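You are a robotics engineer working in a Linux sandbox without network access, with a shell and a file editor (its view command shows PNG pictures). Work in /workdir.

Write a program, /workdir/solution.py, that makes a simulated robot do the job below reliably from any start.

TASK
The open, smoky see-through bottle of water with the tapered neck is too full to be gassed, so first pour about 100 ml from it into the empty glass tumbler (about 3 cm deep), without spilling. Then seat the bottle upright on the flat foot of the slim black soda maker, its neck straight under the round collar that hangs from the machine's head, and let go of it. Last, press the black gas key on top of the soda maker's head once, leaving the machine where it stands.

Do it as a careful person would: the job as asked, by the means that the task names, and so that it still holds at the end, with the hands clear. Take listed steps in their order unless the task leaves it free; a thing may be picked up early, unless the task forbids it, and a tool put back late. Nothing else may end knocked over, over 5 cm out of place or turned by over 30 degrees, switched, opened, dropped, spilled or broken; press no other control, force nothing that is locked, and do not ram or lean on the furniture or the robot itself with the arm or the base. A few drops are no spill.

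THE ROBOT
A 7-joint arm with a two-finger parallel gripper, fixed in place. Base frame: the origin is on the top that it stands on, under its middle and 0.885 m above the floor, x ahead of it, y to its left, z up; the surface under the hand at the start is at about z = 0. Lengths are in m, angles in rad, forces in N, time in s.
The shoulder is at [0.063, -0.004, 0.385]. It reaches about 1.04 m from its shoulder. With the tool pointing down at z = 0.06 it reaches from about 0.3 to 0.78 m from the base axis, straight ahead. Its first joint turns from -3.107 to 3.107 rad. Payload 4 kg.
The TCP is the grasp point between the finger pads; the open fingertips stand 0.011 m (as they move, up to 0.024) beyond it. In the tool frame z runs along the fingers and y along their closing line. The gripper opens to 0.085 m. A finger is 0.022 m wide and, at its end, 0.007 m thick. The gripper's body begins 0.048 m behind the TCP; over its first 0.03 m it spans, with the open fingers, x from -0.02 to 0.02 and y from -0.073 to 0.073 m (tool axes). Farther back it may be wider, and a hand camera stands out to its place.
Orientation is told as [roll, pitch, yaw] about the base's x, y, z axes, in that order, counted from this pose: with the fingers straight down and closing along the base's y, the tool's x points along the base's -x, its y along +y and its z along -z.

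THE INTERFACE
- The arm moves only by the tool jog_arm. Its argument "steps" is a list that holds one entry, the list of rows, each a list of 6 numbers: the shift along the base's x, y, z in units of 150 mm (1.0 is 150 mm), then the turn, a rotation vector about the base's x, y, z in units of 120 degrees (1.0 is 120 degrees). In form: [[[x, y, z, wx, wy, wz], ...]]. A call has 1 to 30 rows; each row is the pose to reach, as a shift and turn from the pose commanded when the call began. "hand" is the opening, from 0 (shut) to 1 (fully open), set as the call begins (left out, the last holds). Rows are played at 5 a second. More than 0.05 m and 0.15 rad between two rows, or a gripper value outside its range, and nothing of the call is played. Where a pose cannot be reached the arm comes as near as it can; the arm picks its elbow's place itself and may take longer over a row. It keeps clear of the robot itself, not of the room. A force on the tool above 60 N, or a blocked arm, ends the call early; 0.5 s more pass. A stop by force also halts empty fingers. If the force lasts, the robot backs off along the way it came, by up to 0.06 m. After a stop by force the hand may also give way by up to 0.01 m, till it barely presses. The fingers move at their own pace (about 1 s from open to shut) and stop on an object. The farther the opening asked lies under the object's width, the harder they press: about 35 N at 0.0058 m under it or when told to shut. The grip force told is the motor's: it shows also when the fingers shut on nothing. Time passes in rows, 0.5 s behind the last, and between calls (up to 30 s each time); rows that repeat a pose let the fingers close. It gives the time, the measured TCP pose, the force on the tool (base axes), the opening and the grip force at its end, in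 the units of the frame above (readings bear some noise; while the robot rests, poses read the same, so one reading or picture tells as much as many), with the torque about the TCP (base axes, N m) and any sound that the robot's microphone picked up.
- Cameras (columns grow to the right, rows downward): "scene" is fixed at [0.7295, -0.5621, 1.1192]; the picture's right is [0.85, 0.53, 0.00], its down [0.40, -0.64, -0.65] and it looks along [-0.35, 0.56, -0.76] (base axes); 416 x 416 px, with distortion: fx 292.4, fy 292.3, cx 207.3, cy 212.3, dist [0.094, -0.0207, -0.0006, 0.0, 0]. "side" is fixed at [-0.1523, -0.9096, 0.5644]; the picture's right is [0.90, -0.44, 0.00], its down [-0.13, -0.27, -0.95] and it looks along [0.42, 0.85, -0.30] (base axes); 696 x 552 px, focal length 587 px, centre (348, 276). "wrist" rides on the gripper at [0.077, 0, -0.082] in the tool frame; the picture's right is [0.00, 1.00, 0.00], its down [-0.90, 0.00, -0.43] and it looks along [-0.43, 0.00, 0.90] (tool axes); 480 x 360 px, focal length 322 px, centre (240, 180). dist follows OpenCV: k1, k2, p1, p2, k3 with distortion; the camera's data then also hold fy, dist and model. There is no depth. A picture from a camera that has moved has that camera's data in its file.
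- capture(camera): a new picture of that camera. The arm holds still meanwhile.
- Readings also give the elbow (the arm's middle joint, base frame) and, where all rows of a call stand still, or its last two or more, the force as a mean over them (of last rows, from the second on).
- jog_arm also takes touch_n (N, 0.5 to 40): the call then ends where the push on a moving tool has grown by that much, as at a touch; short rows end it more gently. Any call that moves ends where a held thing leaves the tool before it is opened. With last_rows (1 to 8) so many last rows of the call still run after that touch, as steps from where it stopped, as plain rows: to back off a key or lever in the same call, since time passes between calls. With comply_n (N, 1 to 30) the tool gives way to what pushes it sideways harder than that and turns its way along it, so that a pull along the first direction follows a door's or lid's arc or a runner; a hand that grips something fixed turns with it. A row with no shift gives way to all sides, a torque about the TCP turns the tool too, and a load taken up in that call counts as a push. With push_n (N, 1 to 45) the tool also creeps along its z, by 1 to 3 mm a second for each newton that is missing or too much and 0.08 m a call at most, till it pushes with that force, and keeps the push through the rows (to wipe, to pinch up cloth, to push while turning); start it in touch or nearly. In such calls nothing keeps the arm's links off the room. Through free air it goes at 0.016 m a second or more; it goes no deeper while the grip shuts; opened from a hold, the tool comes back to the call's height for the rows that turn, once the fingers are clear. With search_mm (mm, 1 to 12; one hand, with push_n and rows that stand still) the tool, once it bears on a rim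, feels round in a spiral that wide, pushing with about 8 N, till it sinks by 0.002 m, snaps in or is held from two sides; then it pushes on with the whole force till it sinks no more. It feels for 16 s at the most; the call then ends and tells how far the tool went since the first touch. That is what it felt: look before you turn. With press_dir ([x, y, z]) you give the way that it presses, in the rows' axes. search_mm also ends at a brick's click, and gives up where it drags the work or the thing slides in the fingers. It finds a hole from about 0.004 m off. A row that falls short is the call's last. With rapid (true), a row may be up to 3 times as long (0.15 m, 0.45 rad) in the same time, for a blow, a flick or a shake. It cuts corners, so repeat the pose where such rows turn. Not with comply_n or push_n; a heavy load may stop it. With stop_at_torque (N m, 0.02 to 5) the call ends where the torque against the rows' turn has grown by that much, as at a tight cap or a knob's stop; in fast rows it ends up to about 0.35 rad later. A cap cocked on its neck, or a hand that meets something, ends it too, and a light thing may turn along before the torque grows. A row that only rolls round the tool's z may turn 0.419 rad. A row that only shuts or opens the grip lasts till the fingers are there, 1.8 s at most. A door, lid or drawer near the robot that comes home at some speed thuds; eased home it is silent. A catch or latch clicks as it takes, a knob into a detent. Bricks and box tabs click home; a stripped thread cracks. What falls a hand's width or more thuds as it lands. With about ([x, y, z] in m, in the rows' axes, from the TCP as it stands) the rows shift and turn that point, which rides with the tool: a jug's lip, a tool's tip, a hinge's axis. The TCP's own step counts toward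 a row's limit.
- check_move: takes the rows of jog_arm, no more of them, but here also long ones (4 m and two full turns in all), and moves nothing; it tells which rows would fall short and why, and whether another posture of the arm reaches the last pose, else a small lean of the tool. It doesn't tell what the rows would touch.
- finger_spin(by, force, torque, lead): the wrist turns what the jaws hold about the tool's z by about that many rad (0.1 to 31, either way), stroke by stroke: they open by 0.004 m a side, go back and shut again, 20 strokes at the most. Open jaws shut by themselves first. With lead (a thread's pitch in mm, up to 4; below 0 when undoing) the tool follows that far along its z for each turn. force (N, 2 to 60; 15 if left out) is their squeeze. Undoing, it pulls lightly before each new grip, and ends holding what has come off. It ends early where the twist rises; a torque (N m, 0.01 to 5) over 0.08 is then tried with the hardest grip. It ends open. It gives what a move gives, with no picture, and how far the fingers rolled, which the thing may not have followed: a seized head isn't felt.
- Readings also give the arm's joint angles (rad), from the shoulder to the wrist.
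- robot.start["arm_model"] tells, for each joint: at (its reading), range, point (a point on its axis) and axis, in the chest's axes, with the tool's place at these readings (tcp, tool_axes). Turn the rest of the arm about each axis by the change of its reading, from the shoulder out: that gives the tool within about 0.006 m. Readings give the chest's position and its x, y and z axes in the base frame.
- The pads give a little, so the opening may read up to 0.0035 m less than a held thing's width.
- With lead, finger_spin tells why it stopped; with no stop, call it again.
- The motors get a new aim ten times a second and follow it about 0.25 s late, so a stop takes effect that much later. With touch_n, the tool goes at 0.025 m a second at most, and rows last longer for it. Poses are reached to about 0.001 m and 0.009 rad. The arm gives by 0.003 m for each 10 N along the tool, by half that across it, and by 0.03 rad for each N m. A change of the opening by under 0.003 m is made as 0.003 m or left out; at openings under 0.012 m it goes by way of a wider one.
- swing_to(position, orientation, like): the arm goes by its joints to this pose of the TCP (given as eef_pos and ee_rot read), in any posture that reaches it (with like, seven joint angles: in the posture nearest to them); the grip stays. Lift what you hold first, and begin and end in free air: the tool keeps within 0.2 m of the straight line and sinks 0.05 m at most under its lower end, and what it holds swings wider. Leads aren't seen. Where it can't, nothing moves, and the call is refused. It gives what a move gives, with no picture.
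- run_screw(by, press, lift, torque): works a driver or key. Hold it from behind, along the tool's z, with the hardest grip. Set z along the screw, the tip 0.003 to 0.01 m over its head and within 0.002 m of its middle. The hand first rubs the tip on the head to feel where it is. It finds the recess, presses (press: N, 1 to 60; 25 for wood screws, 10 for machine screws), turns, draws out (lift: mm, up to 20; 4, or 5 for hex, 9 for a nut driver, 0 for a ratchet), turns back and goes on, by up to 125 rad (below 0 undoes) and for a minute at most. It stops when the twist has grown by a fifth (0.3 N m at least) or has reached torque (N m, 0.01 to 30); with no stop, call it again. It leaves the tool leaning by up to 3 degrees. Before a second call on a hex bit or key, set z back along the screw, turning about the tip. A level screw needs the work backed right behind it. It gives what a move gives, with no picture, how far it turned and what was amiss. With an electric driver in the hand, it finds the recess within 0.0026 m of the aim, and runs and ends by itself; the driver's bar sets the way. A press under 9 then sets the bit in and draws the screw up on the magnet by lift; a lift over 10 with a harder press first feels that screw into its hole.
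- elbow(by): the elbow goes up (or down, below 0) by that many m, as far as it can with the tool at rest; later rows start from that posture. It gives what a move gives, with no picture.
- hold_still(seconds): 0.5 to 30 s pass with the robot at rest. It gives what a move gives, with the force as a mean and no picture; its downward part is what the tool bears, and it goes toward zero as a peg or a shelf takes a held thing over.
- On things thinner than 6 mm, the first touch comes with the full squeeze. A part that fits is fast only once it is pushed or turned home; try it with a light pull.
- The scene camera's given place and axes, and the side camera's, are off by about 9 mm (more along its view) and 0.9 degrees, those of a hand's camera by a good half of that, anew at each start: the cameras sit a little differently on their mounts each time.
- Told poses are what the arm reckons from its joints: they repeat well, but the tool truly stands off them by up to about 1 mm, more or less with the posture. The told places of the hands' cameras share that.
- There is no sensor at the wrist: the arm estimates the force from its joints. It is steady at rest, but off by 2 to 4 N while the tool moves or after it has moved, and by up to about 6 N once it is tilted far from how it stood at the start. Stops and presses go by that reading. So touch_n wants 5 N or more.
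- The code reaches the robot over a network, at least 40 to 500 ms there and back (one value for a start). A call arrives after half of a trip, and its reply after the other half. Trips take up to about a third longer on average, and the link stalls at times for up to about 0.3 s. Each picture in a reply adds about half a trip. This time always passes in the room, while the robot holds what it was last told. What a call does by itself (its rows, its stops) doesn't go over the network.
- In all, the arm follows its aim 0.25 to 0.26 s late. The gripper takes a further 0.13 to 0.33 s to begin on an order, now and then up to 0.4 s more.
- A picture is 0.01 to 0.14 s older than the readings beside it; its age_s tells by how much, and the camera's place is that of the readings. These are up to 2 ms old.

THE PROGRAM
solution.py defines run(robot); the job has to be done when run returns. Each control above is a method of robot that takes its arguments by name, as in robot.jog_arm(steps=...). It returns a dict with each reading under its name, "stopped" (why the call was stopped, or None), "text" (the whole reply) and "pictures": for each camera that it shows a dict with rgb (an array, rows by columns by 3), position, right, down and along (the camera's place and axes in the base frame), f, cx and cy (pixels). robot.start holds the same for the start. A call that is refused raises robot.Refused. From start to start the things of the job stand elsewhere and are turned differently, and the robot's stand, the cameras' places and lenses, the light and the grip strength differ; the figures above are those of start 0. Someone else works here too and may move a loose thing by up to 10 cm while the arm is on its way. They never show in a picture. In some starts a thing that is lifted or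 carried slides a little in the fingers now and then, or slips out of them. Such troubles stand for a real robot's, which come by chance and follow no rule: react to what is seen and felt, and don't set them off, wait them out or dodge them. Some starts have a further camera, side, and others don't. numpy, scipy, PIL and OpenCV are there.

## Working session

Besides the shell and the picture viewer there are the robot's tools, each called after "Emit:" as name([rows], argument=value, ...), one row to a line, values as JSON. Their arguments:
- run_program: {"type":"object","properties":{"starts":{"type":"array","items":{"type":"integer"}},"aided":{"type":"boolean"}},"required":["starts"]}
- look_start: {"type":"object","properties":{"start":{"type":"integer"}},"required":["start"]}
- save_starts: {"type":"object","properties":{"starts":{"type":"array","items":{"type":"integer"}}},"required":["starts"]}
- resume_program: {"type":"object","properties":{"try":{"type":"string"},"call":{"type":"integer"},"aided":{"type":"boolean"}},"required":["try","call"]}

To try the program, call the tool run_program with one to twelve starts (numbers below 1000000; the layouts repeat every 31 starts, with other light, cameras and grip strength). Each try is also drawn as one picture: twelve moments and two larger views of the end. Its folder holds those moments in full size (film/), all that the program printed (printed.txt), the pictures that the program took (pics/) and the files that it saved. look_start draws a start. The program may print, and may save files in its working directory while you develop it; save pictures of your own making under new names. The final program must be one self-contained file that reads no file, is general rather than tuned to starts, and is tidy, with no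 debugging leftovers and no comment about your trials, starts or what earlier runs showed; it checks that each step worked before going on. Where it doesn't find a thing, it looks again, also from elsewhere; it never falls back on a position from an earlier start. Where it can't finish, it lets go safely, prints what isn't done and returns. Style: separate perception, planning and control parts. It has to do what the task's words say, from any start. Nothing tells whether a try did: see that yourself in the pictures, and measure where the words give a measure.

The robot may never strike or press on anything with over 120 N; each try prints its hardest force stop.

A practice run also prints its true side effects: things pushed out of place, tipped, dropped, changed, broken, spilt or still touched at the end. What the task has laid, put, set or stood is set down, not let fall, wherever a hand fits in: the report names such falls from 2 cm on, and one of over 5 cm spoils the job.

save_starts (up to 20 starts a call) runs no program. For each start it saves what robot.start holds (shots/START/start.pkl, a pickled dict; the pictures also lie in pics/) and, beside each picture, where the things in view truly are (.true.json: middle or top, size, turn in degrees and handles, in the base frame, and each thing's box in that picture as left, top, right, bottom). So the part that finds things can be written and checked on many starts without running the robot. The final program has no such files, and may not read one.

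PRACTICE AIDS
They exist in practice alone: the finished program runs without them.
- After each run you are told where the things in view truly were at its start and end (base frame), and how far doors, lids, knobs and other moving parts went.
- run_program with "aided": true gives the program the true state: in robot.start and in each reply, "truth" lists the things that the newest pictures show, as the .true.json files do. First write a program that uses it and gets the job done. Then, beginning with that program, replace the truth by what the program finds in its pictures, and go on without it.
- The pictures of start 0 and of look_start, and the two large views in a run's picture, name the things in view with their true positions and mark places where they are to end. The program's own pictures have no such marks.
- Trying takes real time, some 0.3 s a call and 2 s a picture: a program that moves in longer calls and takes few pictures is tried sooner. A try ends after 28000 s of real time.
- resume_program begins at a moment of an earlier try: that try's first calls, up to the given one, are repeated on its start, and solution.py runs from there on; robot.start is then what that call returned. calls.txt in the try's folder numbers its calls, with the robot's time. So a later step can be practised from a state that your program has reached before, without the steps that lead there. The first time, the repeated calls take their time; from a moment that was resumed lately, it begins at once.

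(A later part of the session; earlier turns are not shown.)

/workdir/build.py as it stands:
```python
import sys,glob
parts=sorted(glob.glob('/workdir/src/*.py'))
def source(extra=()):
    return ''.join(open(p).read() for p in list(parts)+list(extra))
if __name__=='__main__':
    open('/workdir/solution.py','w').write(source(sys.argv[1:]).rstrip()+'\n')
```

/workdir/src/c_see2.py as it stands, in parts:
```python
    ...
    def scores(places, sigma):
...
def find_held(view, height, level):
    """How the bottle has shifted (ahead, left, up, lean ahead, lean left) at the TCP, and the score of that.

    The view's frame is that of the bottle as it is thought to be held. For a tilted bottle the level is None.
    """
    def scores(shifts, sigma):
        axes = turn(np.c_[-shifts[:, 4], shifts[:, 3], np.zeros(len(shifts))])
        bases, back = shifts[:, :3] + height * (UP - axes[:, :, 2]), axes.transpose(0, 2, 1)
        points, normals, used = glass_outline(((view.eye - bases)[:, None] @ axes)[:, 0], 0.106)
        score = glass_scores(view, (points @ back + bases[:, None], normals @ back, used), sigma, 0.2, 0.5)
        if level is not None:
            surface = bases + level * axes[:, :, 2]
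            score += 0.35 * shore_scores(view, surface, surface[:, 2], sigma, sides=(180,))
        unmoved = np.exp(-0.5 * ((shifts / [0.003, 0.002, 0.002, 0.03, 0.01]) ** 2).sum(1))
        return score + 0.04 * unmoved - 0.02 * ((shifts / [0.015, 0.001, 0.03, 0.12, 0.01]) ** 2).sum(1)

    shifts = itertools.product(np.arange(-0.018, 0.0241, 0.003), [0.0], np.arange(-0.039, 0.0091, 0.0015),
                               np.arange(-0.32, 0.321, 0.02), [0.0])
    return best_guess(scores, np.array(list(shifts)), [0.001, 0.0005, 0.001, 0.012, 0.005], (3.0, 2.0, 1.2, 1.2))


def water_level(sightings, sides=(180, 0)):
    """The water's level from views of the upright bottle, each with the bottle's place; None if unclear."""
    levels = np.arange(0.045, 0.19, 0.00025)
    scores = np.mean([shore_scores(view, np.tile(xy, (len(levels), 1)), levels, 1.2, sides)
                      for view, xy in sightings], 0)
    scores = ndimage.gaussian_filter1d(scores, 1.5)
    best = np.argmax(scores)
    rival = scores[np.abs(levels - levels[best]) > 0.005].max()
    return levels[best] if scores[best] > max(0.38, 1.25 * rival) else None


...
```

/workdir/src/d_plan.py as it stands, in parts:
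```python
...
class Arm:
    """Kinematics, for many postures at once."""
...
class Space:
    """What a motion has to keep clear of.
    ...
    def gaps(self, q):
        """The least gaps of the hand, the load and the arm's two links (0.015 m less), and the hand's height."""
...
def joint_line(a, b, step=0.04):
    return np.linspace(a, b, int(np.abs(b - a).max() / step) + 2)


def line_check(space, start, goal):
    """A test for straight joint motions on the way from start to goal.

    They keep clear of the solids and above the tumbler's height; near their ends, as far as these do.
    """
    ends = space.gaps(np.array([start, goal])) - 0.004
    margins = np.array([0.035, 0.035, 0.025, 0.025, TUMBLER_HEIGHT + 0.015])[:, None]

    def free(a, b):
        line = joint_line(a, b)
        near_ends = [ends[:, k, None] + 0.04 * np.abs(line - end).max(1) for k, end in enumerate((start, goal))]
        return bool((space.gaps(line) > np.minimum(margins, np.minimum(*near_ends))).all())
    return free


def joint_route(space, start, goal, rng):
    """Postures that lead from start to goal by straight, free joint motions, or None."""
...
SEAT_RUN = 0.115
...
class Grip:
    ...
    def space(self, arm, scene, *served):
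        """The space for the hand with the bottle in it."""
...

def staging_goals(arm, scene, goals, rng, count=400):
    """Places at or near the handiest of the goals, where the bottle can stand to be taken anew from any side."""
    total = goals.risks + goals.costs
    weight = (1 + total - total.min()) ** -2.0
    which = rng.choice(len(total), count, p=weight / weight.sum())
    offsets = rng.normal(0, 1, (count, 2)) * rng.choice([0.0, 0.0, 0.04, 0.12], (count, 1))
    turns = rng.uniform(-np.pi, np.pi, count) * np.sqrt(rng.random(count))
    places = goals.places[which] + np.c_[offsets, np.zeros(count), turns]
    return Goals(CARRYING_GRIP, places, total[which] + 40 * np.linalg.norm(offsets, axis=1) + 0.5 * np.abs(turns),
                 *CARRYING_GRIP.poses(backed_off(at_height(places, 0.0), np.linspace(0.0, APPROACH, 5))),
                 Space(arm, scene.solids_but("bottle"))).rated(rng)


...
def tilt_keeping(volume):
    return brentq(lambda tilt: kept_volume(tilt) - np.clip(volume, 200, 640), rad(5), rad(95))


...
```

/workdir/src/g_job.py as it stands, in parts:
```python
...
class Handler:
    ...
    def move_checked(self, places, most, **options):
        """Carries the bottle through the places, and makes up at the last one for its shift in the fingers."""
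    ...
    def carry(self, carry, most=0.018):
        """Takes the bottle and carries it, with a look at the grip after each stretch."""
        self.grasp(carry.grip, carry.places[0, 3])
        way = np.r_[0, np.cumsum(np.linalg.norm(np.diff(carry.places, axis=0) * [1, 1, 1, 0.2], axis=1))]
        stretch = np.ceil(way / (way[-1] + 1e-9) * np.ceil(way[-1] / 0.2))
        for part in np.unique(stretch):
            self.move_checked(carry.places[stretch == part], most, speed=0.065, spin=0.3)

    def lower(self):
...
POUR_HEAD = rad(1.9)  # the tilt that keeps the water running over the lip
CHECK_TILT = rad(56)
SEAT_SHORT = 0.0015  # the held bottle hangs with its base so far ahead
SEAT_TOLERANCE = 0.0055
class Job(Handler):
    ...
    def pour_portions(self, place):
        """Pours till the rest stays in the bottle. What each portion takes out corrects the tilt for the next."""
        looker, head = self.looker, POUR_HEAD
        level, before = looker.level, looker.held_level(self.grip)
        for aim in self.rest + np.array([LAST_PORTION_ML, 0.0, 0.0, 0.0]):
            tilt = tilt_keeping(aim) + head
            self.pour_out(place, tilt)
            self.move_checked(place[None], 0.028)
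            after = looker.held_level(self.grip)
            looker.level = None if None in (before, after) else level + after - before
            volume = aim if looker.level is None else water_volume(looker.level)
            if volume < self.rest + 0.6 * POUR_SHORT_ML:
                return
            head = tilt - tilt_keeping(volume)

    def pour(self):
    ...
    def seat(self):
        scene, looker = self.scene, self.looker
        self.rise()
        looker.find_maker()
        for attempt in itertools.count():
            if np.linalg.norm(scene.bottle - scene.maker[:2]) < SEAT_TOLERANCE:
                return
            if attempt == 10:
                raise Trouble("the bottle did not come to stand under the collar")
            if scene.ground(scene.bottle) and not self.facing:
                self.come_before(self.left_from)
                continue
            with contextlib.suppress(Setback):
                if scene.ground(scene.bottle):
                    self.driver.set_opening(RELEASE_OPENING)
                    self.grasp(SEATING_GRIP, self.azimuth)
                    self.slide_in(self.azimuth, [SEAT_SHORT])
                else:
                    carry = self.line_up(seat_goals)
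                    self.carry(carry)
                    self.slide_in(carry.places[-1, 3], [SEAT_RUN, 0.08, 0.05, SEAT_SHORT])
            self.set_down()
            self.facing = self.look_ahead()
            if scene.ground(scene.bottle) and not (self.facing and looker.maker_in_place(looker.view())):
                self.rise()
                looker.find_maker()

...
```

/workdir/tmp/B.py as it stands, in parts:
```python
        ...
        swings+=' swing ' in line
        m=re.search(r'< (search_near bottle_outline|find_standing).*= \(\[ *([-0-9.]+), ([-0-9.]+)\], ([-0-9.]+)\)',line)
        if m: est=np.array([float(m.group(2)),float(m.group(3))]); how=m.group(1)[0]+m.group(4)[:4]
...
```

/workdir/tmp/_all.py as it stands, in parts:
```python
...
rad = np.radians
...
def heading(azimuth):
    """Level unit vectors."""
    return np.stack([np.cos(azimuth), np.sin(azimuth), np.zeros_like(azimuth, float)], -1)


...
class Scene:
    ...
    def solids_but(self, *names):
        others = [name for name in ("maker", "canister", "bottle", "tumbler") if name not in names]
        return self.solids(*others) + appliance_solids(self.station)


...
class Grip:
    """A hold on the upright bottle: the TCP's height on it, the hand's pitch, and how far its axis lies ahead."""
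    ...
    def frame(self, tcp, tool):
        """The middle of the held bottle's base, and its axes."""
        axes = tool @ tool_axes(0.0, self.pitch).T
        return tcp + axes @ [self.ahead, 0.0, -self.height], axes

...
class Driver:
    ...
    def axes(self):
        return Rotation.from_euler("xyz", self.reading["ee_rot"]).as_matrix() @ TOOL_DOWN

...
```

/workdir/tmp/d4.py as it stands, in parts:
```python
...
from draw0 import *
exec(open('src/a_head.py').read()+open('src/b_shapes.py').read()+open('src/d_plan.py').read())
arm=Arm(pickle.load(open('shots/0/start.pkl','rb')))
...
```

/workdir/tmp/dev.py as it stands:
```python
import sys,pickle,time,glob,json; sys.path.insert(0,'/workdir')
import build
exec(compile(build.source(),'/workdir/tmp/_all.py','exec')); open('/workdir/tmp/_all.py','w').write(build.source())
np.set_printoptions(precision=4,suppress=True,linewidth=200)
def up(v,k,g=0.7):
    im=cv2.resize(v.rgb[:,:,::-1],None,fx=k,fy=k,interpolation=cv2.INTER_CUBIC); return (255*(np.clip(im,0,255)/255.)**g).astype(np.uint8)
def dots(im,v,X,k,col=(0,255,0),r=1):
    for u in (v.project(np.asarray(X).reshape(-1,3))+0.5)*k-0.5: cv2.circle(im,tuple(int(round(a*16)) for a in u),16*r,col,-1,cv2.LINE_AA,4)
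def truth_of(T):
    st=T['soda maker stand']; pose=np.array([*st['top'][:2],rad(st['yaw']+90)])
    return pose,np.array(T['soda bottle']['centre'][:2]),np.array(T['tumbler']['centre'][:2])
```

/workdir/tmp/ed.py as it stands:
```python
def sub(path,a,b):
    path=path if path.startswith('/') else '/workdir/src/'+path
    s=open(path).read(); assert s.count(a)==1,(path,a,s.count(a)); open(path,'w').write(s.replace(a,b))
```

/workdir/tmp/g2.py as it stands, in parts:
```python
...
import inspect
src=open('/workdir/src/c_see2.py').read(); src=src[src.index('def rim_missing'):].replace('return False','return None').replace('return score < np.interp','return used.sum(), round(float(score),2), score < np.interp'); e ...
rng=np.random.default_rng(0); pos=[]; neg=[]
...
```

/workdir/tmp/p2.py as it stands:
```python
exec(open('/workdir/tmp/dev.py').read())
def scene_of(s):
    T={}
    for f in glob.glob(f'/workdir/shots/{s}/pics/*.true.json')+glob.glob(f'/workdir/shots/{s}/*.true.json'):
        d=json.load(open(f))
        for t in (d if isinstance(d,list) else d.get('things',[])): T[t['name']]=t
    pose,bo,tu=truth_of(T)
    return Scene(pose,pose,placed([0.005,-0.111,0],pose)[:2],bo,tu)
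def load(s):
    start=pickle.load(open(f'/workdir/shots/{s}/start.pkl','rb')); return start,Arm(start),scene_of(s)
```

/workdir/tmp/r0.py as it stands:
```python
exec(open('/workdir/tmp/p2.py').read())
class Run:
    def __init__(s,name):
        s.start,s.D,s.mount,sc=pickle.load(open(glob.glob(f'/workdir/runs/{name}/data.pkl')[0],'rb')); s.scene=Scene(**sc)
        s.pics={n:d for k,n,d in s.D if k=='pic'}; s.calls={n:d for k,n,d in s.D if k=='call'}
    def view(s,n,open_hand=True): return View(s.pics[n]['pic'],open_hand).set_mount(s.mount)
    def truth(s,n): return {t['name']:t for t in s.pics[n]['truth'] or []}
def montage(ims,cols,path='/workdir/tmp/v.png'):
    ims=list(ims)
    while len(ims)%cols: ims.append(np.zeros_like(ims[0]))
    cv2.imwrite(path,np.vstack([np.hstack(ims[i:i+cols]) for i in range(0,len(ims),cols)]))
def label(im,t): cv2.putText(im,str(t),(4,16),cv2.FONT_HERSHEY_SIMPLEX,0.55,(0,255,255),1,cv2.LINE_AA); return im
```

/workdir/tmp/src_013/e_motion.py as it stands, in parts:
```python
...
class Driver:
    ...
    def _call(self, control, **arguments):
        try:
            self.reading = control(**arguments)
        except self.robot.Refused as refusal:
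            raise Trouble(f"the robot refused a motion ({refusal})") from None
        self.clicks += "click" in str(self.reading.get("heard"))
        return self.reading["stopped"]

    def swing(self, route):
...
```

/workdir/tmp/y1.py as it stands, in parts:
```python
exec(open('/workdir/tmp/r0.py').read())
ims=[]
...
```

```bash
cd /workdir && cat > /tmp/a.py <<'EOF'
exec(open('/workdir/tmp/r0.py').read())
R=Run('015_start36')
for n in (60,61,62,63): print(n,R.calls[n]['stopped'],R.calls[n]['text'][:700].replace('\n',' | '),'\n')
import collections,re
C=collections.Counter()
for d in sorted(glob.glob('/workdir/runs/01[0-5]*')):
    R=Run(d.split('/')[-1])
    for n,c in R.calls.items():
        t=re.sub(r'[-0-9.]+','#',c['text'].split('\n')[0])[:150]; C[t]+=1
for t,k in C.most_common(20): print(k,t)
EOF
python /tmp/a.py; grep -n "" runs/015_start36/calls.txt | sed -n 58,68p | cut -c1-260; awk '$1>=100 && $1<=168' runs/015_start36/log.txt | cut -c1-170 | grep -v "swing " | head -40
```

```text
58:58 127.8 s swing_to
59:59 129.0 s swing_to
60:60 129.1 s capture
61:61 142.8 s swing_to
62:62 145.8 s jog_arm
63:63 146.8 s jog_arm
64:64 151.1 s swing_to
65:65 153.3 s jog_arm
66:66 155.9 s jog_arm
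67:67 158.0 s swing_to
68:68 160.4 s swing_to
 116.4              . #56 rows 26  tcp [0.0026, 0.0942, 0.7767] F [-1.6, 2.6, 0.6] op 0.0853  gf 0 
 129.0              . #60 picture wrist  soda bottle [0.518, -0.017, 0.111]  tumbler [0.272, 0.287, 0.046] 
 129.0              > calibrate  
 129.0                < calibrate_mount [-0.0058, -0.0003, -0.0022, 0.006, -0.0037, -0.0019]  = [-0.0057, -0.0003, -0.0022, 0.0057, -0.0045, -0.0025] cpu 5.2
 129.0            < bottle_candidates   = ([0.512, -0.01], [0.542, -0.064], [0.356, 0.302]) cpu 0.2
 129.0            > look_at  bottle bottle_outline [0.512, -0.01] 0.1100 <(24,)> (42, 52) (0.3300, 0.3800) 
 145.8              . #62 rows 26  tcp [-0.1101, 0.4965, 0.7847] F [-2.8, 0.0, 2.5] op 0.0853  gf 0 
 146.8              . #63 rows 21  tcp [-0.1103, 0.4966, 0.7846] F [-3.0, -0.1, 2.5] op 0.0853  gf 0 
 146.8            ! look_at Trouble the robot refused a motion (row 1 steps farther than a row can; nothing moved)
 146.8            > look_at  bottle bottle_outline [0.542, -0.064] 0.1100 <(24,)> (42, 52) (0.3300, 0.3800) 
 153.3              . #65 rows 8  tcp [0.0346, 0.3867, 0.8389] F [-4.5, 2.7, 4.5] op 0.0853  gf 0 
 155.9              . #66 rows 10  tcp [0.0987, 0.2718, 0.7863] F [-2.4, 3.5, 3.3] op 0.0853  gf 0 
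 167.5              . #72 picture wrist  soda bottle [0.518, -0.017, 0.111]  tumbler [0.272, 0.287, 0.046] 
 167.5            < look_at  =  cpu 1.7
 167.5                < fit_outline bottle_outline [0.521, -0.043]  = ([0.5116, -0.0486], 0.2600) cpu 0.0
 167.5              < search_near bottle_outline [0.542, -0.064] 0.0210  = ([0.5116, -0.0486], 0.2600) cpu 0.1
 167.5                < water_level   = 0.1330 cpu 0.0
 167.5                < find_standing  [0.512, -0.0305] 0.1330  = None cpu 0.4
 167.5              < find_standing  [0.542, -0.064] None  = None cpu 0.8
 167.5            < locate_bottle    = False cpu 0.8
 167.5            < bottle_candidates   = ([0.518, -0.022], [0.614, 0.23], [0.536, 0.032]) cpu 0.1
 167.5            > look_at  bottle bottle_outline [0.518, -0.022] 0.1100 <(24,)> (42, 52) (0.3300, 0.3800) Traceback (most recent call last):
  File "/tmp/a.py", line 3, in <module>
    for n in (60,61,62,63): print(n,R.calls[n]['stopped'],R.calls[n]['text'][:700].replace('\n',' | '),'\n')
                                    ~~~~~~~^^^
KeyError: 60
```

```bash
cd /workdir && sed -i 's/(60,61,62,63)/(61,62,63)/' /tmp/a.py && python /tmp/a.py; grep -c "" runs/01[0-5]*/calls.txt | head -0; cat > /tmp/b.py <<'EOF'
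import glob,re
for d in sorted(glob.glob('/workdir/runs/01[0-5]*')):
    L=open(d+'/log.txt').read().split('\n'); inside=[]; n=0
    for i,l in enumerate(L):
        if ' rows ' in l and "{" not in l and (' swing ' in L[i-1] or ' swing ' in L[i+1]) and float(re.search(r'tcp \[.*, .*, ([-0-9.]+)\] F',l).group(1))>0.5: n+=1
    if n: print(d.split('/')[-1],n,end='; ')
EOF
python /tmp/b.py
```

```text
61 None clock: 142.8 | eef_pos: [-0.0217, 0.5707, 0.7109] | ee_rot: [0.377, 1.084, -0.757] | contact_force: [-2.2, 1.0, 1.8] | torque: [-0.37, -0.4, -0.35] | opening: 0.0853 | grip_force: 0.1 | joint angles: [-2.773, -0.616, 1.093, 1.463, 0.951, 0.864, -0.195] | elbow: [0.279, 0.094, 0.7321] | chest position: [-0.0, -0.0002, 0.3848] | chest axes: [[1.0, 0.0, 0.0], [0.0, 1.0, 0.0], [0.0, 0.0, 1.0]] 

62 None clock: 145.8 | eef_pos: [-0.1101, 0.4965, 0.7847] | ee_rot: [0.948, 1.164, 0.061] | contact_force: [-2.8, 0.0, 2.5] | torque: [-0.3, -0.41, -0.49] | opening: 0.0853 | grip_force: 0.0 | joint angles: [-2.786, -0.682, 0.836, 1.545, 0.993, 0.754, -0.07] | elbow: [0.303, 0.0982, 0.714] | out of reach, approached as far as the arm can: row 11 (row 11: the arm would meet the robot's body; short by 0.008 m and 0.017 rad) | joints allow a turn about the tool's z of: [0.0, -3.316] | chest position: [-0.0, -0.0002, 0.3848] | chest axes: [[1.0, 0.0, 0.0], [0.0, 1.0, 0.0], [0.0, 0.0, 1.0]] 

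63 None clock: 146.8 | eef_pos: [-0.1103, 0.4966, 0.7846] | ee_rot: [0.947, 1.164, 0.063] | contact_force: [-3.0, -0.1, 2.5] | torque: [-0.28, -0.4, -0.48] | opening: 0.0853 | grip_force: 0.1 | joint angles: [-2.784, -0.684, 0.836, 1.545, 0.993, 0.754, -0.07] | elbow: [0.3031, 0.099, 0.714] | out of reach, approached as far as the arm can: row 2 (row 2: the arm would meet the robot's body; short by 0.007 m and 0.017 rad) | joints allow a turn about the tool's z of: [0.0, -3.316] | chest position: [-0.0, -0.0002, 0.3848] | chest axes: [[1.0, 0.0, 0.0], [0.0, 1.0, 0.0], [0.0, 0.0, 1.0]] 

3020 clock: #
013_start14 1; 015_start36 4; 
```

```bash
cd /workdir && cat > /tmp/a.py <<'EOF'
exec(open('/workdir/tmp/r0.py').read())
import collections,re
C=collections.Counter(); K=collections.Counter()
for d in sorted(glob.glob('/workdir/runs/01[0-5]*')):
    R=Run(d.split('/')[-1])
    for n,c in R.calls.items():
        for l in c['text'].split('\n'):
            C[re.sub(r'[-0-9.]+','#',l)[:110]]+=1
            if 'out of reach' in l: print(d[-12:],n,l[:200],[k for k in c if 'reach' in k])
for t,k in C.most_common(40): print(k,t)
EOF
python /tmp/a.py; cat tmp/s6.py; cat tmp/p2.py
```

```text
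/015_start36 56 out of reach, approached as far as the arm can: row 15 (row 15: the arm would meet the robot's body; short by 0.015 m and 0.035 rad) ['out of reach, approached as far as the arm can']
/015_start36 62 out of reach, approached as far as the arm can: row 11 (row 11: the arm would meet the robot's body; short by 0.008 m and 0.017 rad) ['out of reach, approached as far as the arm can']
/015_start36 63 out of reach, approached as far as the arm can: row 2 (row 2: the arm would meet the robot's body; short by 0.007 m and 0.017 rad) ['out of reach, approached as far as the arm can']
3020 clock: #
3020 eef_pos: [#, #, #]
3020 ee_rot: [#, #, #]
3020 contact_force: [#, #, #]
3020 torque: [#, #, #]
3020 opening: #
3020 grip_force: #
3020 joint angles: [#, #, #, #, #, #, #]
3020 elbow: [#, #, #]
3020 chest position: [#, #, #]
3020 chest axes: [[#, #, #], [#, #, #], [#, #, #]]
1930 joints allow a turn about the tool's z of: [#, #]
328 mean force: [#, #, #]
113 stopped in row #: the force on the tool changed by as much as was asked; the commanded pose now lies on the ro
30 heard: click
3 out of reach, approached as far as the arm can: row # (row #: the arm would meet the robot's body; short by # 
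2 stopped in row #: the held thing left the tool; the commanded pose is now the measured one
"""locate_bottle on all logged views, with perturbed priors, level known or not"""
exec(open('/workdir/tmp/r0.py').read())
import os,re
from multiprocessing import Pool
warnings.simplefilter('ignore'); cv2.setNumThreads(1)
cases=[]
for d in sorted(glob.glob('/workdir/runs/01[0-9]*')+glob.glob('/workdir/runs/02[0-9]*')):
    name=os.path.basename(d); R=Run(name); n=None; lev=0.1175; poured=False; L=open(d+'/log.txt').read().split('\n'); canister=R.scene.canister
    after=[float(m.group(1)) for l in L for m in [re.search(r'< water_level   = (0.0[0-9]+)',l)] if m]
    for line in L:
        m=re.search(r'#(\d+) picture',line)
        if m: n=int(m.group(1))
        if '> pour_out' in line and after: lev=after[-1]
        if name=='014_start31': lev=0.1175
        if '< locate_bottle' in line and R.truth(n).get('soda bottle'):
            T=R.truth(n)['soda bottle']; v=R.view(n)
            if v.shows(np.array([T['centre']])).all(): cases.append((name,n,R.pics[n]['pic'],R.mount,R.scene,lev,np.array(T['centre'][:2])))
cases=cases[::int(sys.argv[1])]
def one(k):
    name,n,pic,mount,scene,lev,true=cases[k]; rng=np.random.default_rng(k); out=[]; v=View(pic).set_mount(mount)
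    foot=scene.ground(true)>0
    for known,off in ((1,0.012),(0,0.012),(1,rng.uniform(0.035,0.1))):
        L=Looker(None,None); L.scene=copy.copy(scene); L.scene.bottle=true+(0.005 if foot and off<0.02 else off)*heading(rng.uniform(0,7))[:2]; L.level=lev if known else None
        ok=L.locate_bottle(v); out.append((ok,np.linalg.norm(L.scene.bottle-true)*1000,(L.level or 0)-lev,foot,getattr(L,'note','')))
    return out
with Pool(2) as P: res=P.map(one,range(len(cases)))
print(len(cases))
for j,t in enumerate(('known','unknown','far')):
    miss=[(cases[k][0][1:],cases[k][1],'F'*int(r[j][3]),r[j][4]) for k,r in enumerate(res) if not r[j][0]]
    bad=[(cases[k][0][1:],cases[k][1],round(r[j][1]),round(r[j][2]*1000),r[j][4]) for k,r in enumerate(res) if r[j][0] and (r[j][1]>4.5 or abs(r[j][2])>0.003)]
    print(t,'not found',len(miss),miss[:12] if j<2 else '','\n   wrong',len(bad),bad[:16])
exec(open('/workdir/tmp/dev.py').read())
def scene_of(s):
    T={}
    for f in glob.glob(f'/workdir/shots/{s}/pics/*.true.json')+glob.glob(f'/workdir/shots/{s}/*.true.json'):
        d=json.load(open(f))
        for t in (d if isinstance(d,list) else d.get('things',[])): T[t['name']]=t
    pose,bo,tu=truth_of(T)
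    return Scene(pose,pose,placed([0.005,-0.111,0],pose)[:2],bo,tu)
def load(s):
    start=pickle.load(open(f'/workdir/shots/{s}/start.pkl','rb')); return start,Arm(start),scene_of(s)
```

```bash
cd /workdir && cat > tmp/y2.py <<'EOF'
"""true in-hand shifts between consecutive held pictures"""
exec(open('/workdir/tmp/r0.py').read())
import os
for pat in sys.argv[1:]:
 for d in sorted(glob.glob('/workdir/runs/'+pat)):
    name=os.path.basename(d); R=Run(name); prev=None; holds=0; held=0
    for n in sorted(R.pics):
        p=R.pics[n]; T=R.truth(n).get('soda bottle')
        if not p['grip']: prev=None; continue
        if not T: continue
        c=(np.array(T['centre'])-p['tcp'])@p['axes']; clock=R.calls[max(k for k in R.calls if k<n)]['clock']
        g=Grip(**p['grip']); base,axes=g.frame(p['tcp'],p['axes'])
        if prev is None: holds+=1; prev=((base+0.111*axes[:,2]-p['tcp'])@p['axes'],p['tcp'],clock,0)
        dc=(c-prev[0])@p['axes'].T@axes*1000
        if np.abs(dc).max()>5 or abs(T['tilt']-np.degrees(np.arccos(min(1,axes[2,2]))))>5:
            print(name,'hold',holds,'#%d'%n,'t %.0f dt %.1f'%(clock,clock-prev[2]),'shift',np.round(dc,0),'tilt',T['tilt'],'travel',np.round((p['tcp']-prev[1])@axes*1000),'z',T['centre'][2])
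        prev=(c,p['tcp'],clock,T['tilt'])
EOF
python tmp/y2.py '01[0-5]*'; grep -h "left the tool" runs/01*/log.txt | cut -c1-200
```

```text
010_start0 hold 2 #61 t 117 dt 0.0 shift [ -1.  -1. -15.] tilt 0 travel [0. 0. 0.] z 0.111
010_start16 hold 4 #97 t 218 dt 0.0 shift [ -2.  -1. -16.] tilt 0 travel [0. 0. 0.] z 0.111
011_start1 hold 1 #37 t 83 dt 4.1 shift [ 11.  -0. -17.] tilt 0 travel [-139.   46.    3.] z 0.111
011_start1 hold 3 #64 t 139 dt 0.0 shift [  1.   0. -17.] tilt 0 travel [0. 0. 0.] z 0.111
011_start1 hold 4 #79 t 166 dt 0.0 shift [  1.  -0. -16.] tilt 0 travel [0. 0. 0.] z 0.111
011_start1 hold 6 #102 t 213 dt 0.0 shift [  1.  -0. -16.] tilt 0 travel [0. 0. 0.] z 0.111
011_start5 hold 3 #92 t 208 dt 3.8 shift [  5.  -0. -16.] tilt 0 travel [ -38. -127.    2.] z 0.111
011_start9 hold 1 #35 t 75 dt 3.6 shift [ -5.  -1. -17.] tilt 0 travel [110. 102.   2.] z 0.111
012_start4 hold 2 #46 t 93 dt 0.0 shift [ -2.   0. -16.] tilt 0 travel [0. 0. 0.] z 0.111
012_start4 hold 4 #101 t 204 dt 0.0 shift [ -0.  -1. -16.] tilt 0 travel [0. 0. 0.] z 0.111
012_start6 hold 2 #55 t 105 dt 0.0 shift [  1.  -1. -16.] tilt 0 travel [0. 0. 0.] z 0.111
012_start6 hold 4 #98 t 188 dt 0.0 shift [  1.  -0. -15.] tilt 0 travel [0. 0. 0.] z 0.111
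012_start6 hold 4 #100 t 190 dt 2.9 shift [ -2.  -0. -15.] tilt 0 travel [ 1.  1. 15.] z 0.111
012_start6 hold 5 #120 t 222 dt 4.0 shift [  2.   1. -10.] tilt 6 travel [ 90. -21.  -1.] z 0.115
013_start13 hold 1 #32 t 64 dt 0.0 shift [  1.  -1. -17.] tilt 0 travel [0. 0. 0.] z 0.111
013_start13 hold 1 #34 t 67 dt 3.0 shift [ -1.  -0. -15.] tilt 0 travel [ 1.  1. 15.] z 0.111
013_start13 hold 3 #61 t 113 dt 0.0 shift [  2.  -1. -16.] tilt 0 travel [0. 0. 0.] z 0.111
013_start13 hold 5 #107 t 204 dt 3.8 shift [-13.  -0. -18.] tilt 1 travel [170. -33.   2.] z 0.111
013_start13 hold 6 #131 t 241 dt 2.2 shift [-1.  1. -6.] tilt 2 travel [ 1.  0. 10.] z 0.13
013_start18 hold 2 #58 t 118 dt 0.0 shift [  3.   1. -15.] tilt 0 travel [0. 0. 0.] z 0.111
014_start31 hold 1 #33 t 72 dt 3.6 shift [ 14.  -0. -16.] tilt 0 travel [-116.  -74.    1.] z 0.111
014_start31 hold 2 #45 t 95 dt 3.6 shift [ 21.  -0. -18.] tilt 0 travel [-116.  -97.    4.] z 0.111
014_start42 hold 1 #33 t 80 dt 4.5 shift [ 15.  -0. -18.] tilt 0 travel [-170.   41.    4.] z 0.111
014_start42 hold 3 #105 t 253 dt 4.3 shift [-11.   0. -19.] tilt 1 travel [154. -40.   3.] z 0.111
015_start31 hold 3 #120 t 265 dt 6.4 shift [-12.   0. -15.] tilt 4 travel [170.   4.   3.] z 0.113
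015_start33 hold 3 #108 t 261 dt 6.2 shift [-13.   0. -14.] tilt 35 travel [147. -13.  -2.] z 0.112
015_start37 hold 3 #117 t 273 dt 0.0 shift [ -1.   1. -15.] tilt 0 travel [0. 0. 0.] z 0.111
  98.0          . #46 rows 14 {'touch_n': 6.0} tcp [0.3819, -0.2946, 0.1106] F [-1.2, 1.1, 4.9] op 0.0626 STOP stopped in row 9: the held thing left the tool; the commanded pose is now the measured on
  99.1        . #47 rows 12  tcp [0.3779, -0.3, 0.1106] F [-1.2, -0.3, 3.1] op 0.0227 STOP stopped in row 2: the held thing left the tool; the commanded pose is now the measured one gf 4 
```

```bash
cd /workdir && cat > /tmp/e.py <<'EOF'
exec(open('/workdir/tmp/ed.py').read())
sub('c_see2.py','''    best = np.argmax(scores)
    rival = scores[np.abs(levels - levels[best]) > 0.005].max()
    return levels[best] if scores[best] > max(0.38, 1.25 * rival) else None
''','''    peak = np.maximum(scores - 0.8 * scores.max(), 0)
    if scores.max() < 0.38 or np.ptp(levels[peak > 0]) > 0.016:
        return None
    return np.average(levels, weights=peak)
''')
sub('c_see2.py','np.arange(-0.32, 0.321, 0.02)','np.arange(-0.4, 0.401, 0.02)')
sub('d_plan.py','''def staging_goals(''','''def stretches(places):
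    """Cuts a carry so short that a bottle which slips onto the table is not dragged over before the next look."""
    steps = np.diff(places, axis=0)
    lengthwise = np.abs((steps[:, :3] * heading(places[1:, 3])).sum(1)) / 0.04
    way = np.r_[0, np.cumsum(np.maximum(lengthwise, np.linalg.norm(steps * [1, 1, 1, 0.2], axis=1) / 0.15) + 1e-6)]
    at = np.linspace(0, way[-1], 6 * int(way[-1] + 1) + 1)[1:]
    return np.column_stack([np.interp(at, way, axis) for axis in places.T]).reshape(-1, 6, 4)


def staging_goals(''')
sub('g_job.py','''        way = np.r_[0, np.cumsum(np.linalg.norm(np.diff(carry.places, axis=0) * [1, 1, 1, 0.2], axis=1))]
        stretch = np.ceil(way / (way[-1] + 1e-9) * np.ceil(way[-1] / 0.2))
        for part in np.unique(stretch):
            self.move_checked(carry.places[stretch == part], most, speed=0.065, spin=0.3)
''','''        for places in (carry.places[:1], *stretches(carry.places)):
            self.move_checked(places, most, speed=0.065, spin=0.3)
''')
sub('g_job.py','''            tilt = tilt_keeping(aim) + head
''','''            grip, tilt = self.grip, tilt_keeping(aim) + head
''')
sub('g_job.py','''            head = tilt - tilt_keeping(volume)
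''','''            most = head + (MOST_MORE_HEAD if self.grip == grip else 0.0)
            head = min(tilt - tilt_keeping(volume), most)
''')
sub('g_job.py','''CHECK_TILT = rad(56)
''','''MOST_MORE_HEAD = rad(0.7)  # from one portion to the next, unless the bottle slid
CHECK_TILT = rad(56)
''')
sub('g_job.py','[SEAT_RUN, 0.08, 0.05, SEAT_SHORT]','[SEAT_RUN, 0.08, 0.05, 0.025, SEAT_SHORT]')
sub('e_motion.py','''        return self.reading["stopped"]
''','''        return self.reading["stopped"] or ("out of reach" if "out of reach" in self.reading["text"] else None)
''')
EOF
python /tmp/e.py && time python tmp/s6.py 1; cat tmp/h12.py
```

```text
462
known not found 24 [('14_start39', 47, '', ''), ('15_start33', 111, '', ''), ('15_start33', 114, '', ''), ('15_start33', 133, '', ''), ('15_start33', 138, '', ''), ('15_start33', 140, '', ''), ('15_start33', 142, '', ''), ('15_start33', 162, '', ''), ('15_start33', 164, '', ''), ('15_start33', 166, '', ''), ('15_start33', 186, '', ''), ('15_start33', 191, '', '')] 
   wrong 1 [('12_start10', 16, 5, -1, '')]
unknown not found 43 [('11_start8', 108, 'F', ''), ('12_start11', 114, 'F', ''), ('12_start6', 135, 'F', ''), ('12_start7', 115, 'F', ''), ('13_start13', 144, 'F', ''), ('13_start13', 157, 'F', ''), ('13_start14', 28, '', ''), ('13_start14', 109, 'F', ''), ('13_start15', 115, 'F', ''), ('14_start31', 27, '', ''), ('14_start39', 20, '', ''), ('14_start39', 22, '', '')] 
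   wrong 7 [('11_start8', 85, 5, -4, ''), ('12_start10', 16, 6, -2, ''), ('12_start10', 26, 21, -19, ''), ('12_start10', 31, 9, -3, ''), ('13_start13', 28, 6, -5, ''), ('13_start13', 148, 14, -10, ''), ('15_start32', 47, 12, -5, '')]
far not found 401  
   wrong 5 [('12_start11', 114, 110, -19, ''), ('12_start12', 16, 8, -2, ''), ('14_start39', 16, 9, -1, ''), ('15_start33', 191, 23, 0, ''), ('15_start35', 109, 8, -7, '')]
exec(open('/workdir/tmp/r0.py').read())
import os,re
from multiprocessing import Pool
cv2.setNumThreads(1)
def fh(view, height, level, P):
    def scores(shifts, sigma):
        axes = turn(np.c_[-shifts[:, 4], shifts[:, 3], np.zeros(len(shifts))])
        bases, back = shifts[:, :3] + height * (UP - axes[:, :, 2]), axes.transpose(0, 2, 1)
        points, normals, used = glass_outline(((view.eye - bases)[:, None] @ axes)[:, 0], 0.106)
        score = glass_scores(view, (points @ back + bases[:, None], normals @ back, used), sigma, 0.2, 0.5)
        if level is not None:
            surface = bases + level * axes[:, :, 2]
            score += P['far'] * shore_scores(view, surface, surface[:, 2], sigma, sides=(180,))
            if P['near']: score += P['near'] * shore_scores(view, surface, surface[:, 2], sigma, sides=(0,))
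        unmoved = np.exp(-0.5 * ((shifts / [0.003, 0.002, 0.002, 0.03, 0.01]) ** 2).sum(1))
        return score + 0.04 * unmoved - 0.02 * ((shifts / [P['sa'], 0.001, 0.03, P['sl'], 0.01]) ** 2).sum(1)
    shifts = itertools.product(np.arange(-0.018, 0.0241, 0.003), [0.0], np.arange(-0.039, 0.0091, 0.0015), np.arange(-0.32, 0.321, 0.02), [0.0])
    return best_guess(scores, np.array(list(shifts)), [0.001, 0.0005, 0.001, 0.012, 0.005], (3.0, 2.0, 1.2, 1.2))
cases=[]
for d in sorted(glob.glob('/workdir/runs/01*')):
    R=Run(os.path.basename(d)); n=None; lev=None; c=0
    for line in open(d+'/log.txt'):
        m=re.search(r'#(\d+) picture',line)
        if m: n=int(m.group(1))
        m=re.search(r'< find_held +([0-9.]+) (\S+) += \(\[(.*)\], ',line)
        if m and m.group(2)!='None' and R.truth(n).get('soda bottle'):
            s=np.array(eval(m.group(3))); c+=1
            if c%6==0 or (np.abs(s[[0,2,3]])>[0.0025,0.0025,0.052]).any(): cases.append((os.path.basename(d),n,R.mount,R.pics[n],float(m.group(2)),R.truth(n)['soda bottle']))
def one(a):
    k,P=a
    name,n,mount,p,lev,T=cases[k]; g=Grip(**p['grip']); base,axes=g.frame(p['tcp'],p['axes'])
    s,sc=fh(View(p['pic'],False).set_mount(mount).relative_to(base,axes),g.height,lev,P)
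    ax=turn([-s[4],s[3],0]); c=s[:3]+g.height*(UP-ax[:,2])+0.111*ax[:,2]
    e=(c-(np.array(T['centre'])-base)@axes)*1000; dt=np.degrees(np.arccos(min(1,(axes@ax[:,2])[2])))-T['tilt']
    return [*e,dt,sc]
print(len(cases))
with Pool(2) as Q:
  for P in (dict(far=.35,near=0,sa=0.006,sl=0.18),dict(far=.35,near=0,sa=0.015,sl=0.12),dict(far=.3,near=0.3,sa=0.015,sl=0.18),dict(far=.3,near=0.3,sa=0.015,sl=0.1),dict(far=.35,near=0,sa=0.02,sl=0.07)):
        r=np.array(Q.map(one,[(k,P) for k in range(len(cases))]))
        bad=[(cases[k][0][1:].replace('start',''),cases[k][1],np.round(r[k,[0,2,3]]).astype(int).tolist()) for k in range(len(r)) if np.abs(r[k,:3]).max()>3.5 or abs(r[k,3])>3.5]
        print(P,'rms',np.round(np.sqrt((r[:,:4]**2).mean(0)),2),'min score %.2f'%r[:,4].min(),len(bad),bad[:9],flush=True)
real	2m6.651s
user	4m1.274s
sys	0m5.883s
```

```bash
cd /workdir && cat > tmp/y3.py <<'EOF'
"""things that moved while not held"""
exec(open('/workdir/tmp/r0.py').read())
import os
for pat in sys.argv[1:]:
 for d in sorted(glob.glob('/workdir/runs/'+pat)):
    name=os.path.basename(d); R=Run(name); last={t['name']:(t.get('centre') or t.get('top'),0) for t in R.start.get('truth') or []}
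    for n in sorted(R.pics):
        p=R.pics[n]
        if p['grip']: last.pop('soda bottle',None)
        for k,t in R.truth(n).items():
            if k=='soda bottle' and p['grip']: continue
            c=t.get('centre') or t.get('top')
            if c is None: continue
            if k in last and np.linalg.norm(np.subtract(c,last[k][0]))>0.0025: print(name,k,'#%d->#%d'%(last[k][1],n),last[k][0],c)
            last[k]=(c,n)
EOF
python tmp/y3.py '01[0-5]*'
```

```text
015_start36 soda bottle #24->#30 [0.516, -0.02, 0.111] [0.518, -0.017, 0.111]
```

```bash
cd /workdir && awk '$1>=33 && $1<=75' runs/015_start36/log.txt | grep -v "fit_outline\|search_near" | cut -c1-170 | head -60
```

```text
  34.0              . #14 swing  tcp [0.2571, -0.3088, 0.4742] F [1.9, 0.9, 1.6] op 0.0853  gf 0 
  36.9              . #15 swing  tcp [0.3583, -0.1817, 0.2668] F [0.2, -1.4, 3.3] op 0.0853  gf 0 
  36.9              . #16 picture wrist  soda bottle [0.516, -0.02, 0.111]  tumbler [0.272, 0.287, 0.046] 
  36.9            < look_at  =  cpu 0.2
  36.9              < water_level   = None cpu 0.0
  36.9            < locate_bottle    = False cpu 0.1
  36.9            < bottle_candidates   = ([0.518, -0.016], [0.482, -0.052], [0.554, 0.02]) cpu 0.1
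  36.9            > look_at  bottle bottle_outline [0.518, -0.016] 0.1100 <(24,)> (42, 52) (0.3300, 0.3800) 
  38.4              . #17 swing  tcp [0.3848, -0.1495, 0.2333] F [-0.1, -1.9, 3.7] op 0.0853  gf 0 
  38.4              . #18 picture wrist  soda bottle [0.516, -0.02, 0.111]  tumbler [0.272, 0.287, 0.046] 
  38.4            < look_at  =  cpu 0.2
  38.4              < water_level   = None cpu 0.0
  38.4            < locate_bottle    = False cpu 0.1
  38.4            < bottle_candidates   = ([0.518, -0.016], [0.482, -0.052], [0.692, -0.1]) cpu 0.1
  38.4            > look_at  bottle bottle_outline [0.716, 0.542] 0.1100 <(24,)> (42, 52) (0.3300, 0.3800) 
  41.2              . #19 swing  tcp [0.4439, -0.2607, 0.4755] F [0.7, 1.2, 1.5] op 0.0853  gf 0 
  43.4              . #20 swing  tcp [0.5141, -0.108, 0.682] F [1.4, 0.1, 1.6] op 0.0853  gf 0 
  45.6              . #21 swing  tcp [0.5811, 0.1751, 0.6617] F [1.2, -0.1, 3.8] op 0.0853  gf 0 
  47.9              . #22 swing  tcp [0.5761, 0.3867, 0.4579] F [1.4, 0.6, 4.5] op 0.0853  gf 0 
  49.5              . #23 swing  tcp [0.5564, 0.3822, 0.2665] F [1.5, 0.5, 3.4] op 0.0853  gf 0 
  49.5              . #24 picture wrist  soda bottle [0.516, -0.02, 0.111]  tumbler [0.272, 0.287, 0.046] 
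  49.5            < look_at  =  cpu 0.4
  49.5                < water_level   = None cpu 0.0
  49.5              < find_standing  [0.716, 0.542] None  = None cpu 0.3
  49.5            < locate_bottle    = False cpu 0.3
  49.5            < bottle_candidates   = () cpu 0.1
  49.5            > survey  
  52.4              . #25 swing  tcp [0.5603, 0.2743, 0.1907] F [1.8, 0.4, 1.6] op 0.0853  gf 0 
  54.2              . #26 swing  tcp [0.5804, 0.1291, 0.1786] F [1.7, 1.6, 0.9] op 0.0853  gf 0 
  56.2              . #27 swing  tcp [0.5806, -0.1782, 0.2619] F [1.6, 0.3, -1.5] op 0.0853  gf 0 
  58.2              . #28 swing  tcp [0.4185, -0.388, 0.3677] F [1.8, 2.6, 0.0] op 0.0853  gf 0 
  61.4              . #29 swing  tcp [0.0924, -0.3757, 0.5597] F [0.6, 2.5, -1.9] op 0.0853  gf 0 
  61.4              . #30 picture wrist  soda bottle [0.518, -0.017, 0.111]  tumbler [0.272, 0.287, 0.046] 
  64.6              . #31 swing  tcp [0.4661, -0.2834, 0.5603] F [1.7, 1.2, -1.7] op 0.0853  gf 0 
  64.6              . #32 picture wrist  soda bottle [0.518, -0.017, 0.111]  tumbler [0.272, 0.287, 0.046] 
  67.8              . #33 swing  tcp [0.455, -0.0693, 0.5597] F [1.0, 0.1, 0.7] op 0.0853  gf 0 
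  67.8              . #34 picture wrist  soda bottle [0.518, -0.017, 0.111]  tumbler [0.272, 0.287, 0.046] 
  69.9              . #35 swing  tcp [0.4452, -0.108, 0.6159] F [2.3, 1.4, -1.1] op 0.0853  gf 0 
  71.8              . #36 swing  tcp [0.3431, -0.2685, 0.7068] F [2.0, 1.8, -0.3] op 0.0853  gf 0 
  73.3              . #37 swing  tcp [0.2088, -0.3518, 0.7109] F [2.0, 2.6, -0.6] op 0.0853  gf 0 
  74.7              . #38 swing  tcp [0.1242, -0.394, 0.7239] F [3.0, 2.3, -0.6] op 0.0853  gf 0 
```

```bash
cd /workdir && cat tmp/dev.py | head -40; wc -l tmp/ctl.py tmp/p[3-8].py tmp/q*.py tmp/x1.py; head -60 tmp/p8.py; nproc
```

```text
import sys,pickle,time,glob,json; sys.path.insert(0,'/workdir')
import build
exec(compile(build.source(),'/workdir/tmp/_all.py','exec')); open('/workdir/tmp/_all.py','w').write(build.source())
np.set_printoptions(precision=4,suppress=True,linewidth=200)
def up(v,k,g=0.7):
    im=cv2.resize(v.rgb[:,:,::-1],None,fx=k,fy=k,interpolation=cv2.INTER_CUBIC); return (255*(np.clip(im,0,255)/255.)**g).astype(np.uint8)
def dots(im,v,X,k,col=(0,255,0),r=1):
    for u in (v.project(np.asarray(X).reshape(-1,3))+0.5)*k-0.5: cv2.circle(im,tuple(int(round(a*16)) for a in u),16*r,col,-1,cv2.LINE_AA,4)
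def truth_of(T):
    st=T['soda maker stand']; pose=np.array([*st['top'][:2],rad(st['yaw']+90)])
    return pose,np.array(T['soda bottle']['centre'][:2]),np.array(T['tumbler']['centre'][:2])
   21 tmp/ctl.py
   13 tmp/p3.py
   17 tmp/p4.py
    8 tmp/p5.py
   26 tmp/p6.py
   10 tmp/p7.py
    6 tmp/p8.py
   12 tmp/q1.py
   12 tmp/q2.py
   12 tmp/q3.py
   16 tmp/q4.py
   54 tmp/x1.py
  207 total
exec(open('/workdir/tmp/p2.py').read())
for s in (7,0,8,9):
    start,arm,sc=load(s); rng=np.random.default_rng(0)
    for ahead in (0.003,0.008):
        POURING_GRIP=Grip(0.083,rad(13),ahead)
        g=pour_goals(arm,sc,rng); print(s,ahead,np.round((g.risks+g.costs).reshape(-1,10).min(0),1), np.round((g.risks).reshape(-1,10).min(0),1))
2
```

```bash
cd /workdir && cat > tmp/y4.py <<'EOF'
"""replan the logged swings with the present planner"""
exec(open('/workdir/tmp/r0.py').read())
import os
from multiprocessing import Pool
cases=[]
for d in sorted(glob.glob('/workdir/runs/01[1-5]*')):
    name=os.path.basename(d)
    if name=='015_start33': continue
    R=Run(name); arm=Arm(R.start); kinds={int(l.split()[0]):l.split()[3] for l in open(d+'/calls.txt') if l.split() and l.split()[0].isdigit()}
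    q=np.array(R.start['joint angles']); chain=None; bottle=None
    for n in sorted(kinds):
        if n in R.pics and R.truth(n).get('soda bottle'): bottle=np.array(R.truth(n)['soda bottle']['centre'][:2])
        if kinds[n]=='swing_to' and n in R.calls:
            chain=(chain or [q])+[np.array(R.calls[n]['joint angles'])]
        elif chain:
            if bottle is not None and n>13: cases.append((name,n,arm,replace(R.scene,bottle=bottle),chain,R.calls[n-1]['opening']))
            chain=None
        if n in R.calls: q=np.array(R.calls[n]['joint angles'])
def one(k):
    name,n,arm,scene,chain,op=cases[k]; space=Space(arm,scene.solids_but(),op)
    def low(route): return space.gaps(np.vstack([joint_line(a,b) for a,b in zip(route,route[1:])]))[4].min()
    def length(route): return sum(np.abs(b-a).max() for a,b in zip(route,route[1:]))
    t=time.time(); r=joint_route(space,chain[0],chain[-1],np.random.default_rng(0)); t=time.time()-t
    ends=space.gaps(np.array([chain[0],chain[-1]]))[4]
    return (ends.min(),low(chain),length(chain),t)+((low(r),length(r)) if r is not None else (np.nan,np.nan))
with Pool(2) as P: res=np.array(P.map(one,range(len(cases))))
print(len(cases),'failed',[(cases[k][:2],res[k,0].round(3)) for k in np.flatnonzero(np.isnan(res[:,4]))])
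print('ends',np.percentile(res[:,0],[0,5,25,50]),'low before',np.percentile(res[:,1],[0,5,25,50]),'low now',np.nanpercentile(res[:,4],[0,5,25,50]))
print('length',res[:,2].mean(),np.nanmean(res[:,5]),'time',res[:,3].mean(),res[:,3].max())
EOF
cat > /tmp/e.py <<'EOF'
exec(open('/workdir/tmp/ed.py').read())
sub('d_plan.py',"They keep clear of the solids and above the tumbler's height; near their ends, as far as these do.","They keep clear of the solids, and above a bottle wherever it may stand; near their ends, as far as these do.")
sub('d_plan.py',"TUMBLER_HEIGHT + 0.015])[:, None]","BOTTLE_HEIGHT + 0.015])[:, None]")
EOF
python /tmp/e.py; time python tmp/y4.py
```

```text
267 failed []
ends [0.1934 0.2036 0.2129 0.2274] low before [0.1074 0.1448 0.2051 0.2273] low now [0.1934 0.2036 0.2129 0.2274]
length 1.518265917602996 1.5281123725252257 time 0.06722781809974698 0.991112232208252
real	0m11.224s
user	0m20.017s
sys	0m0.186s
```

```bash
cd /workdir && python build.py tmp/log.py
```

```text
(no output)
```

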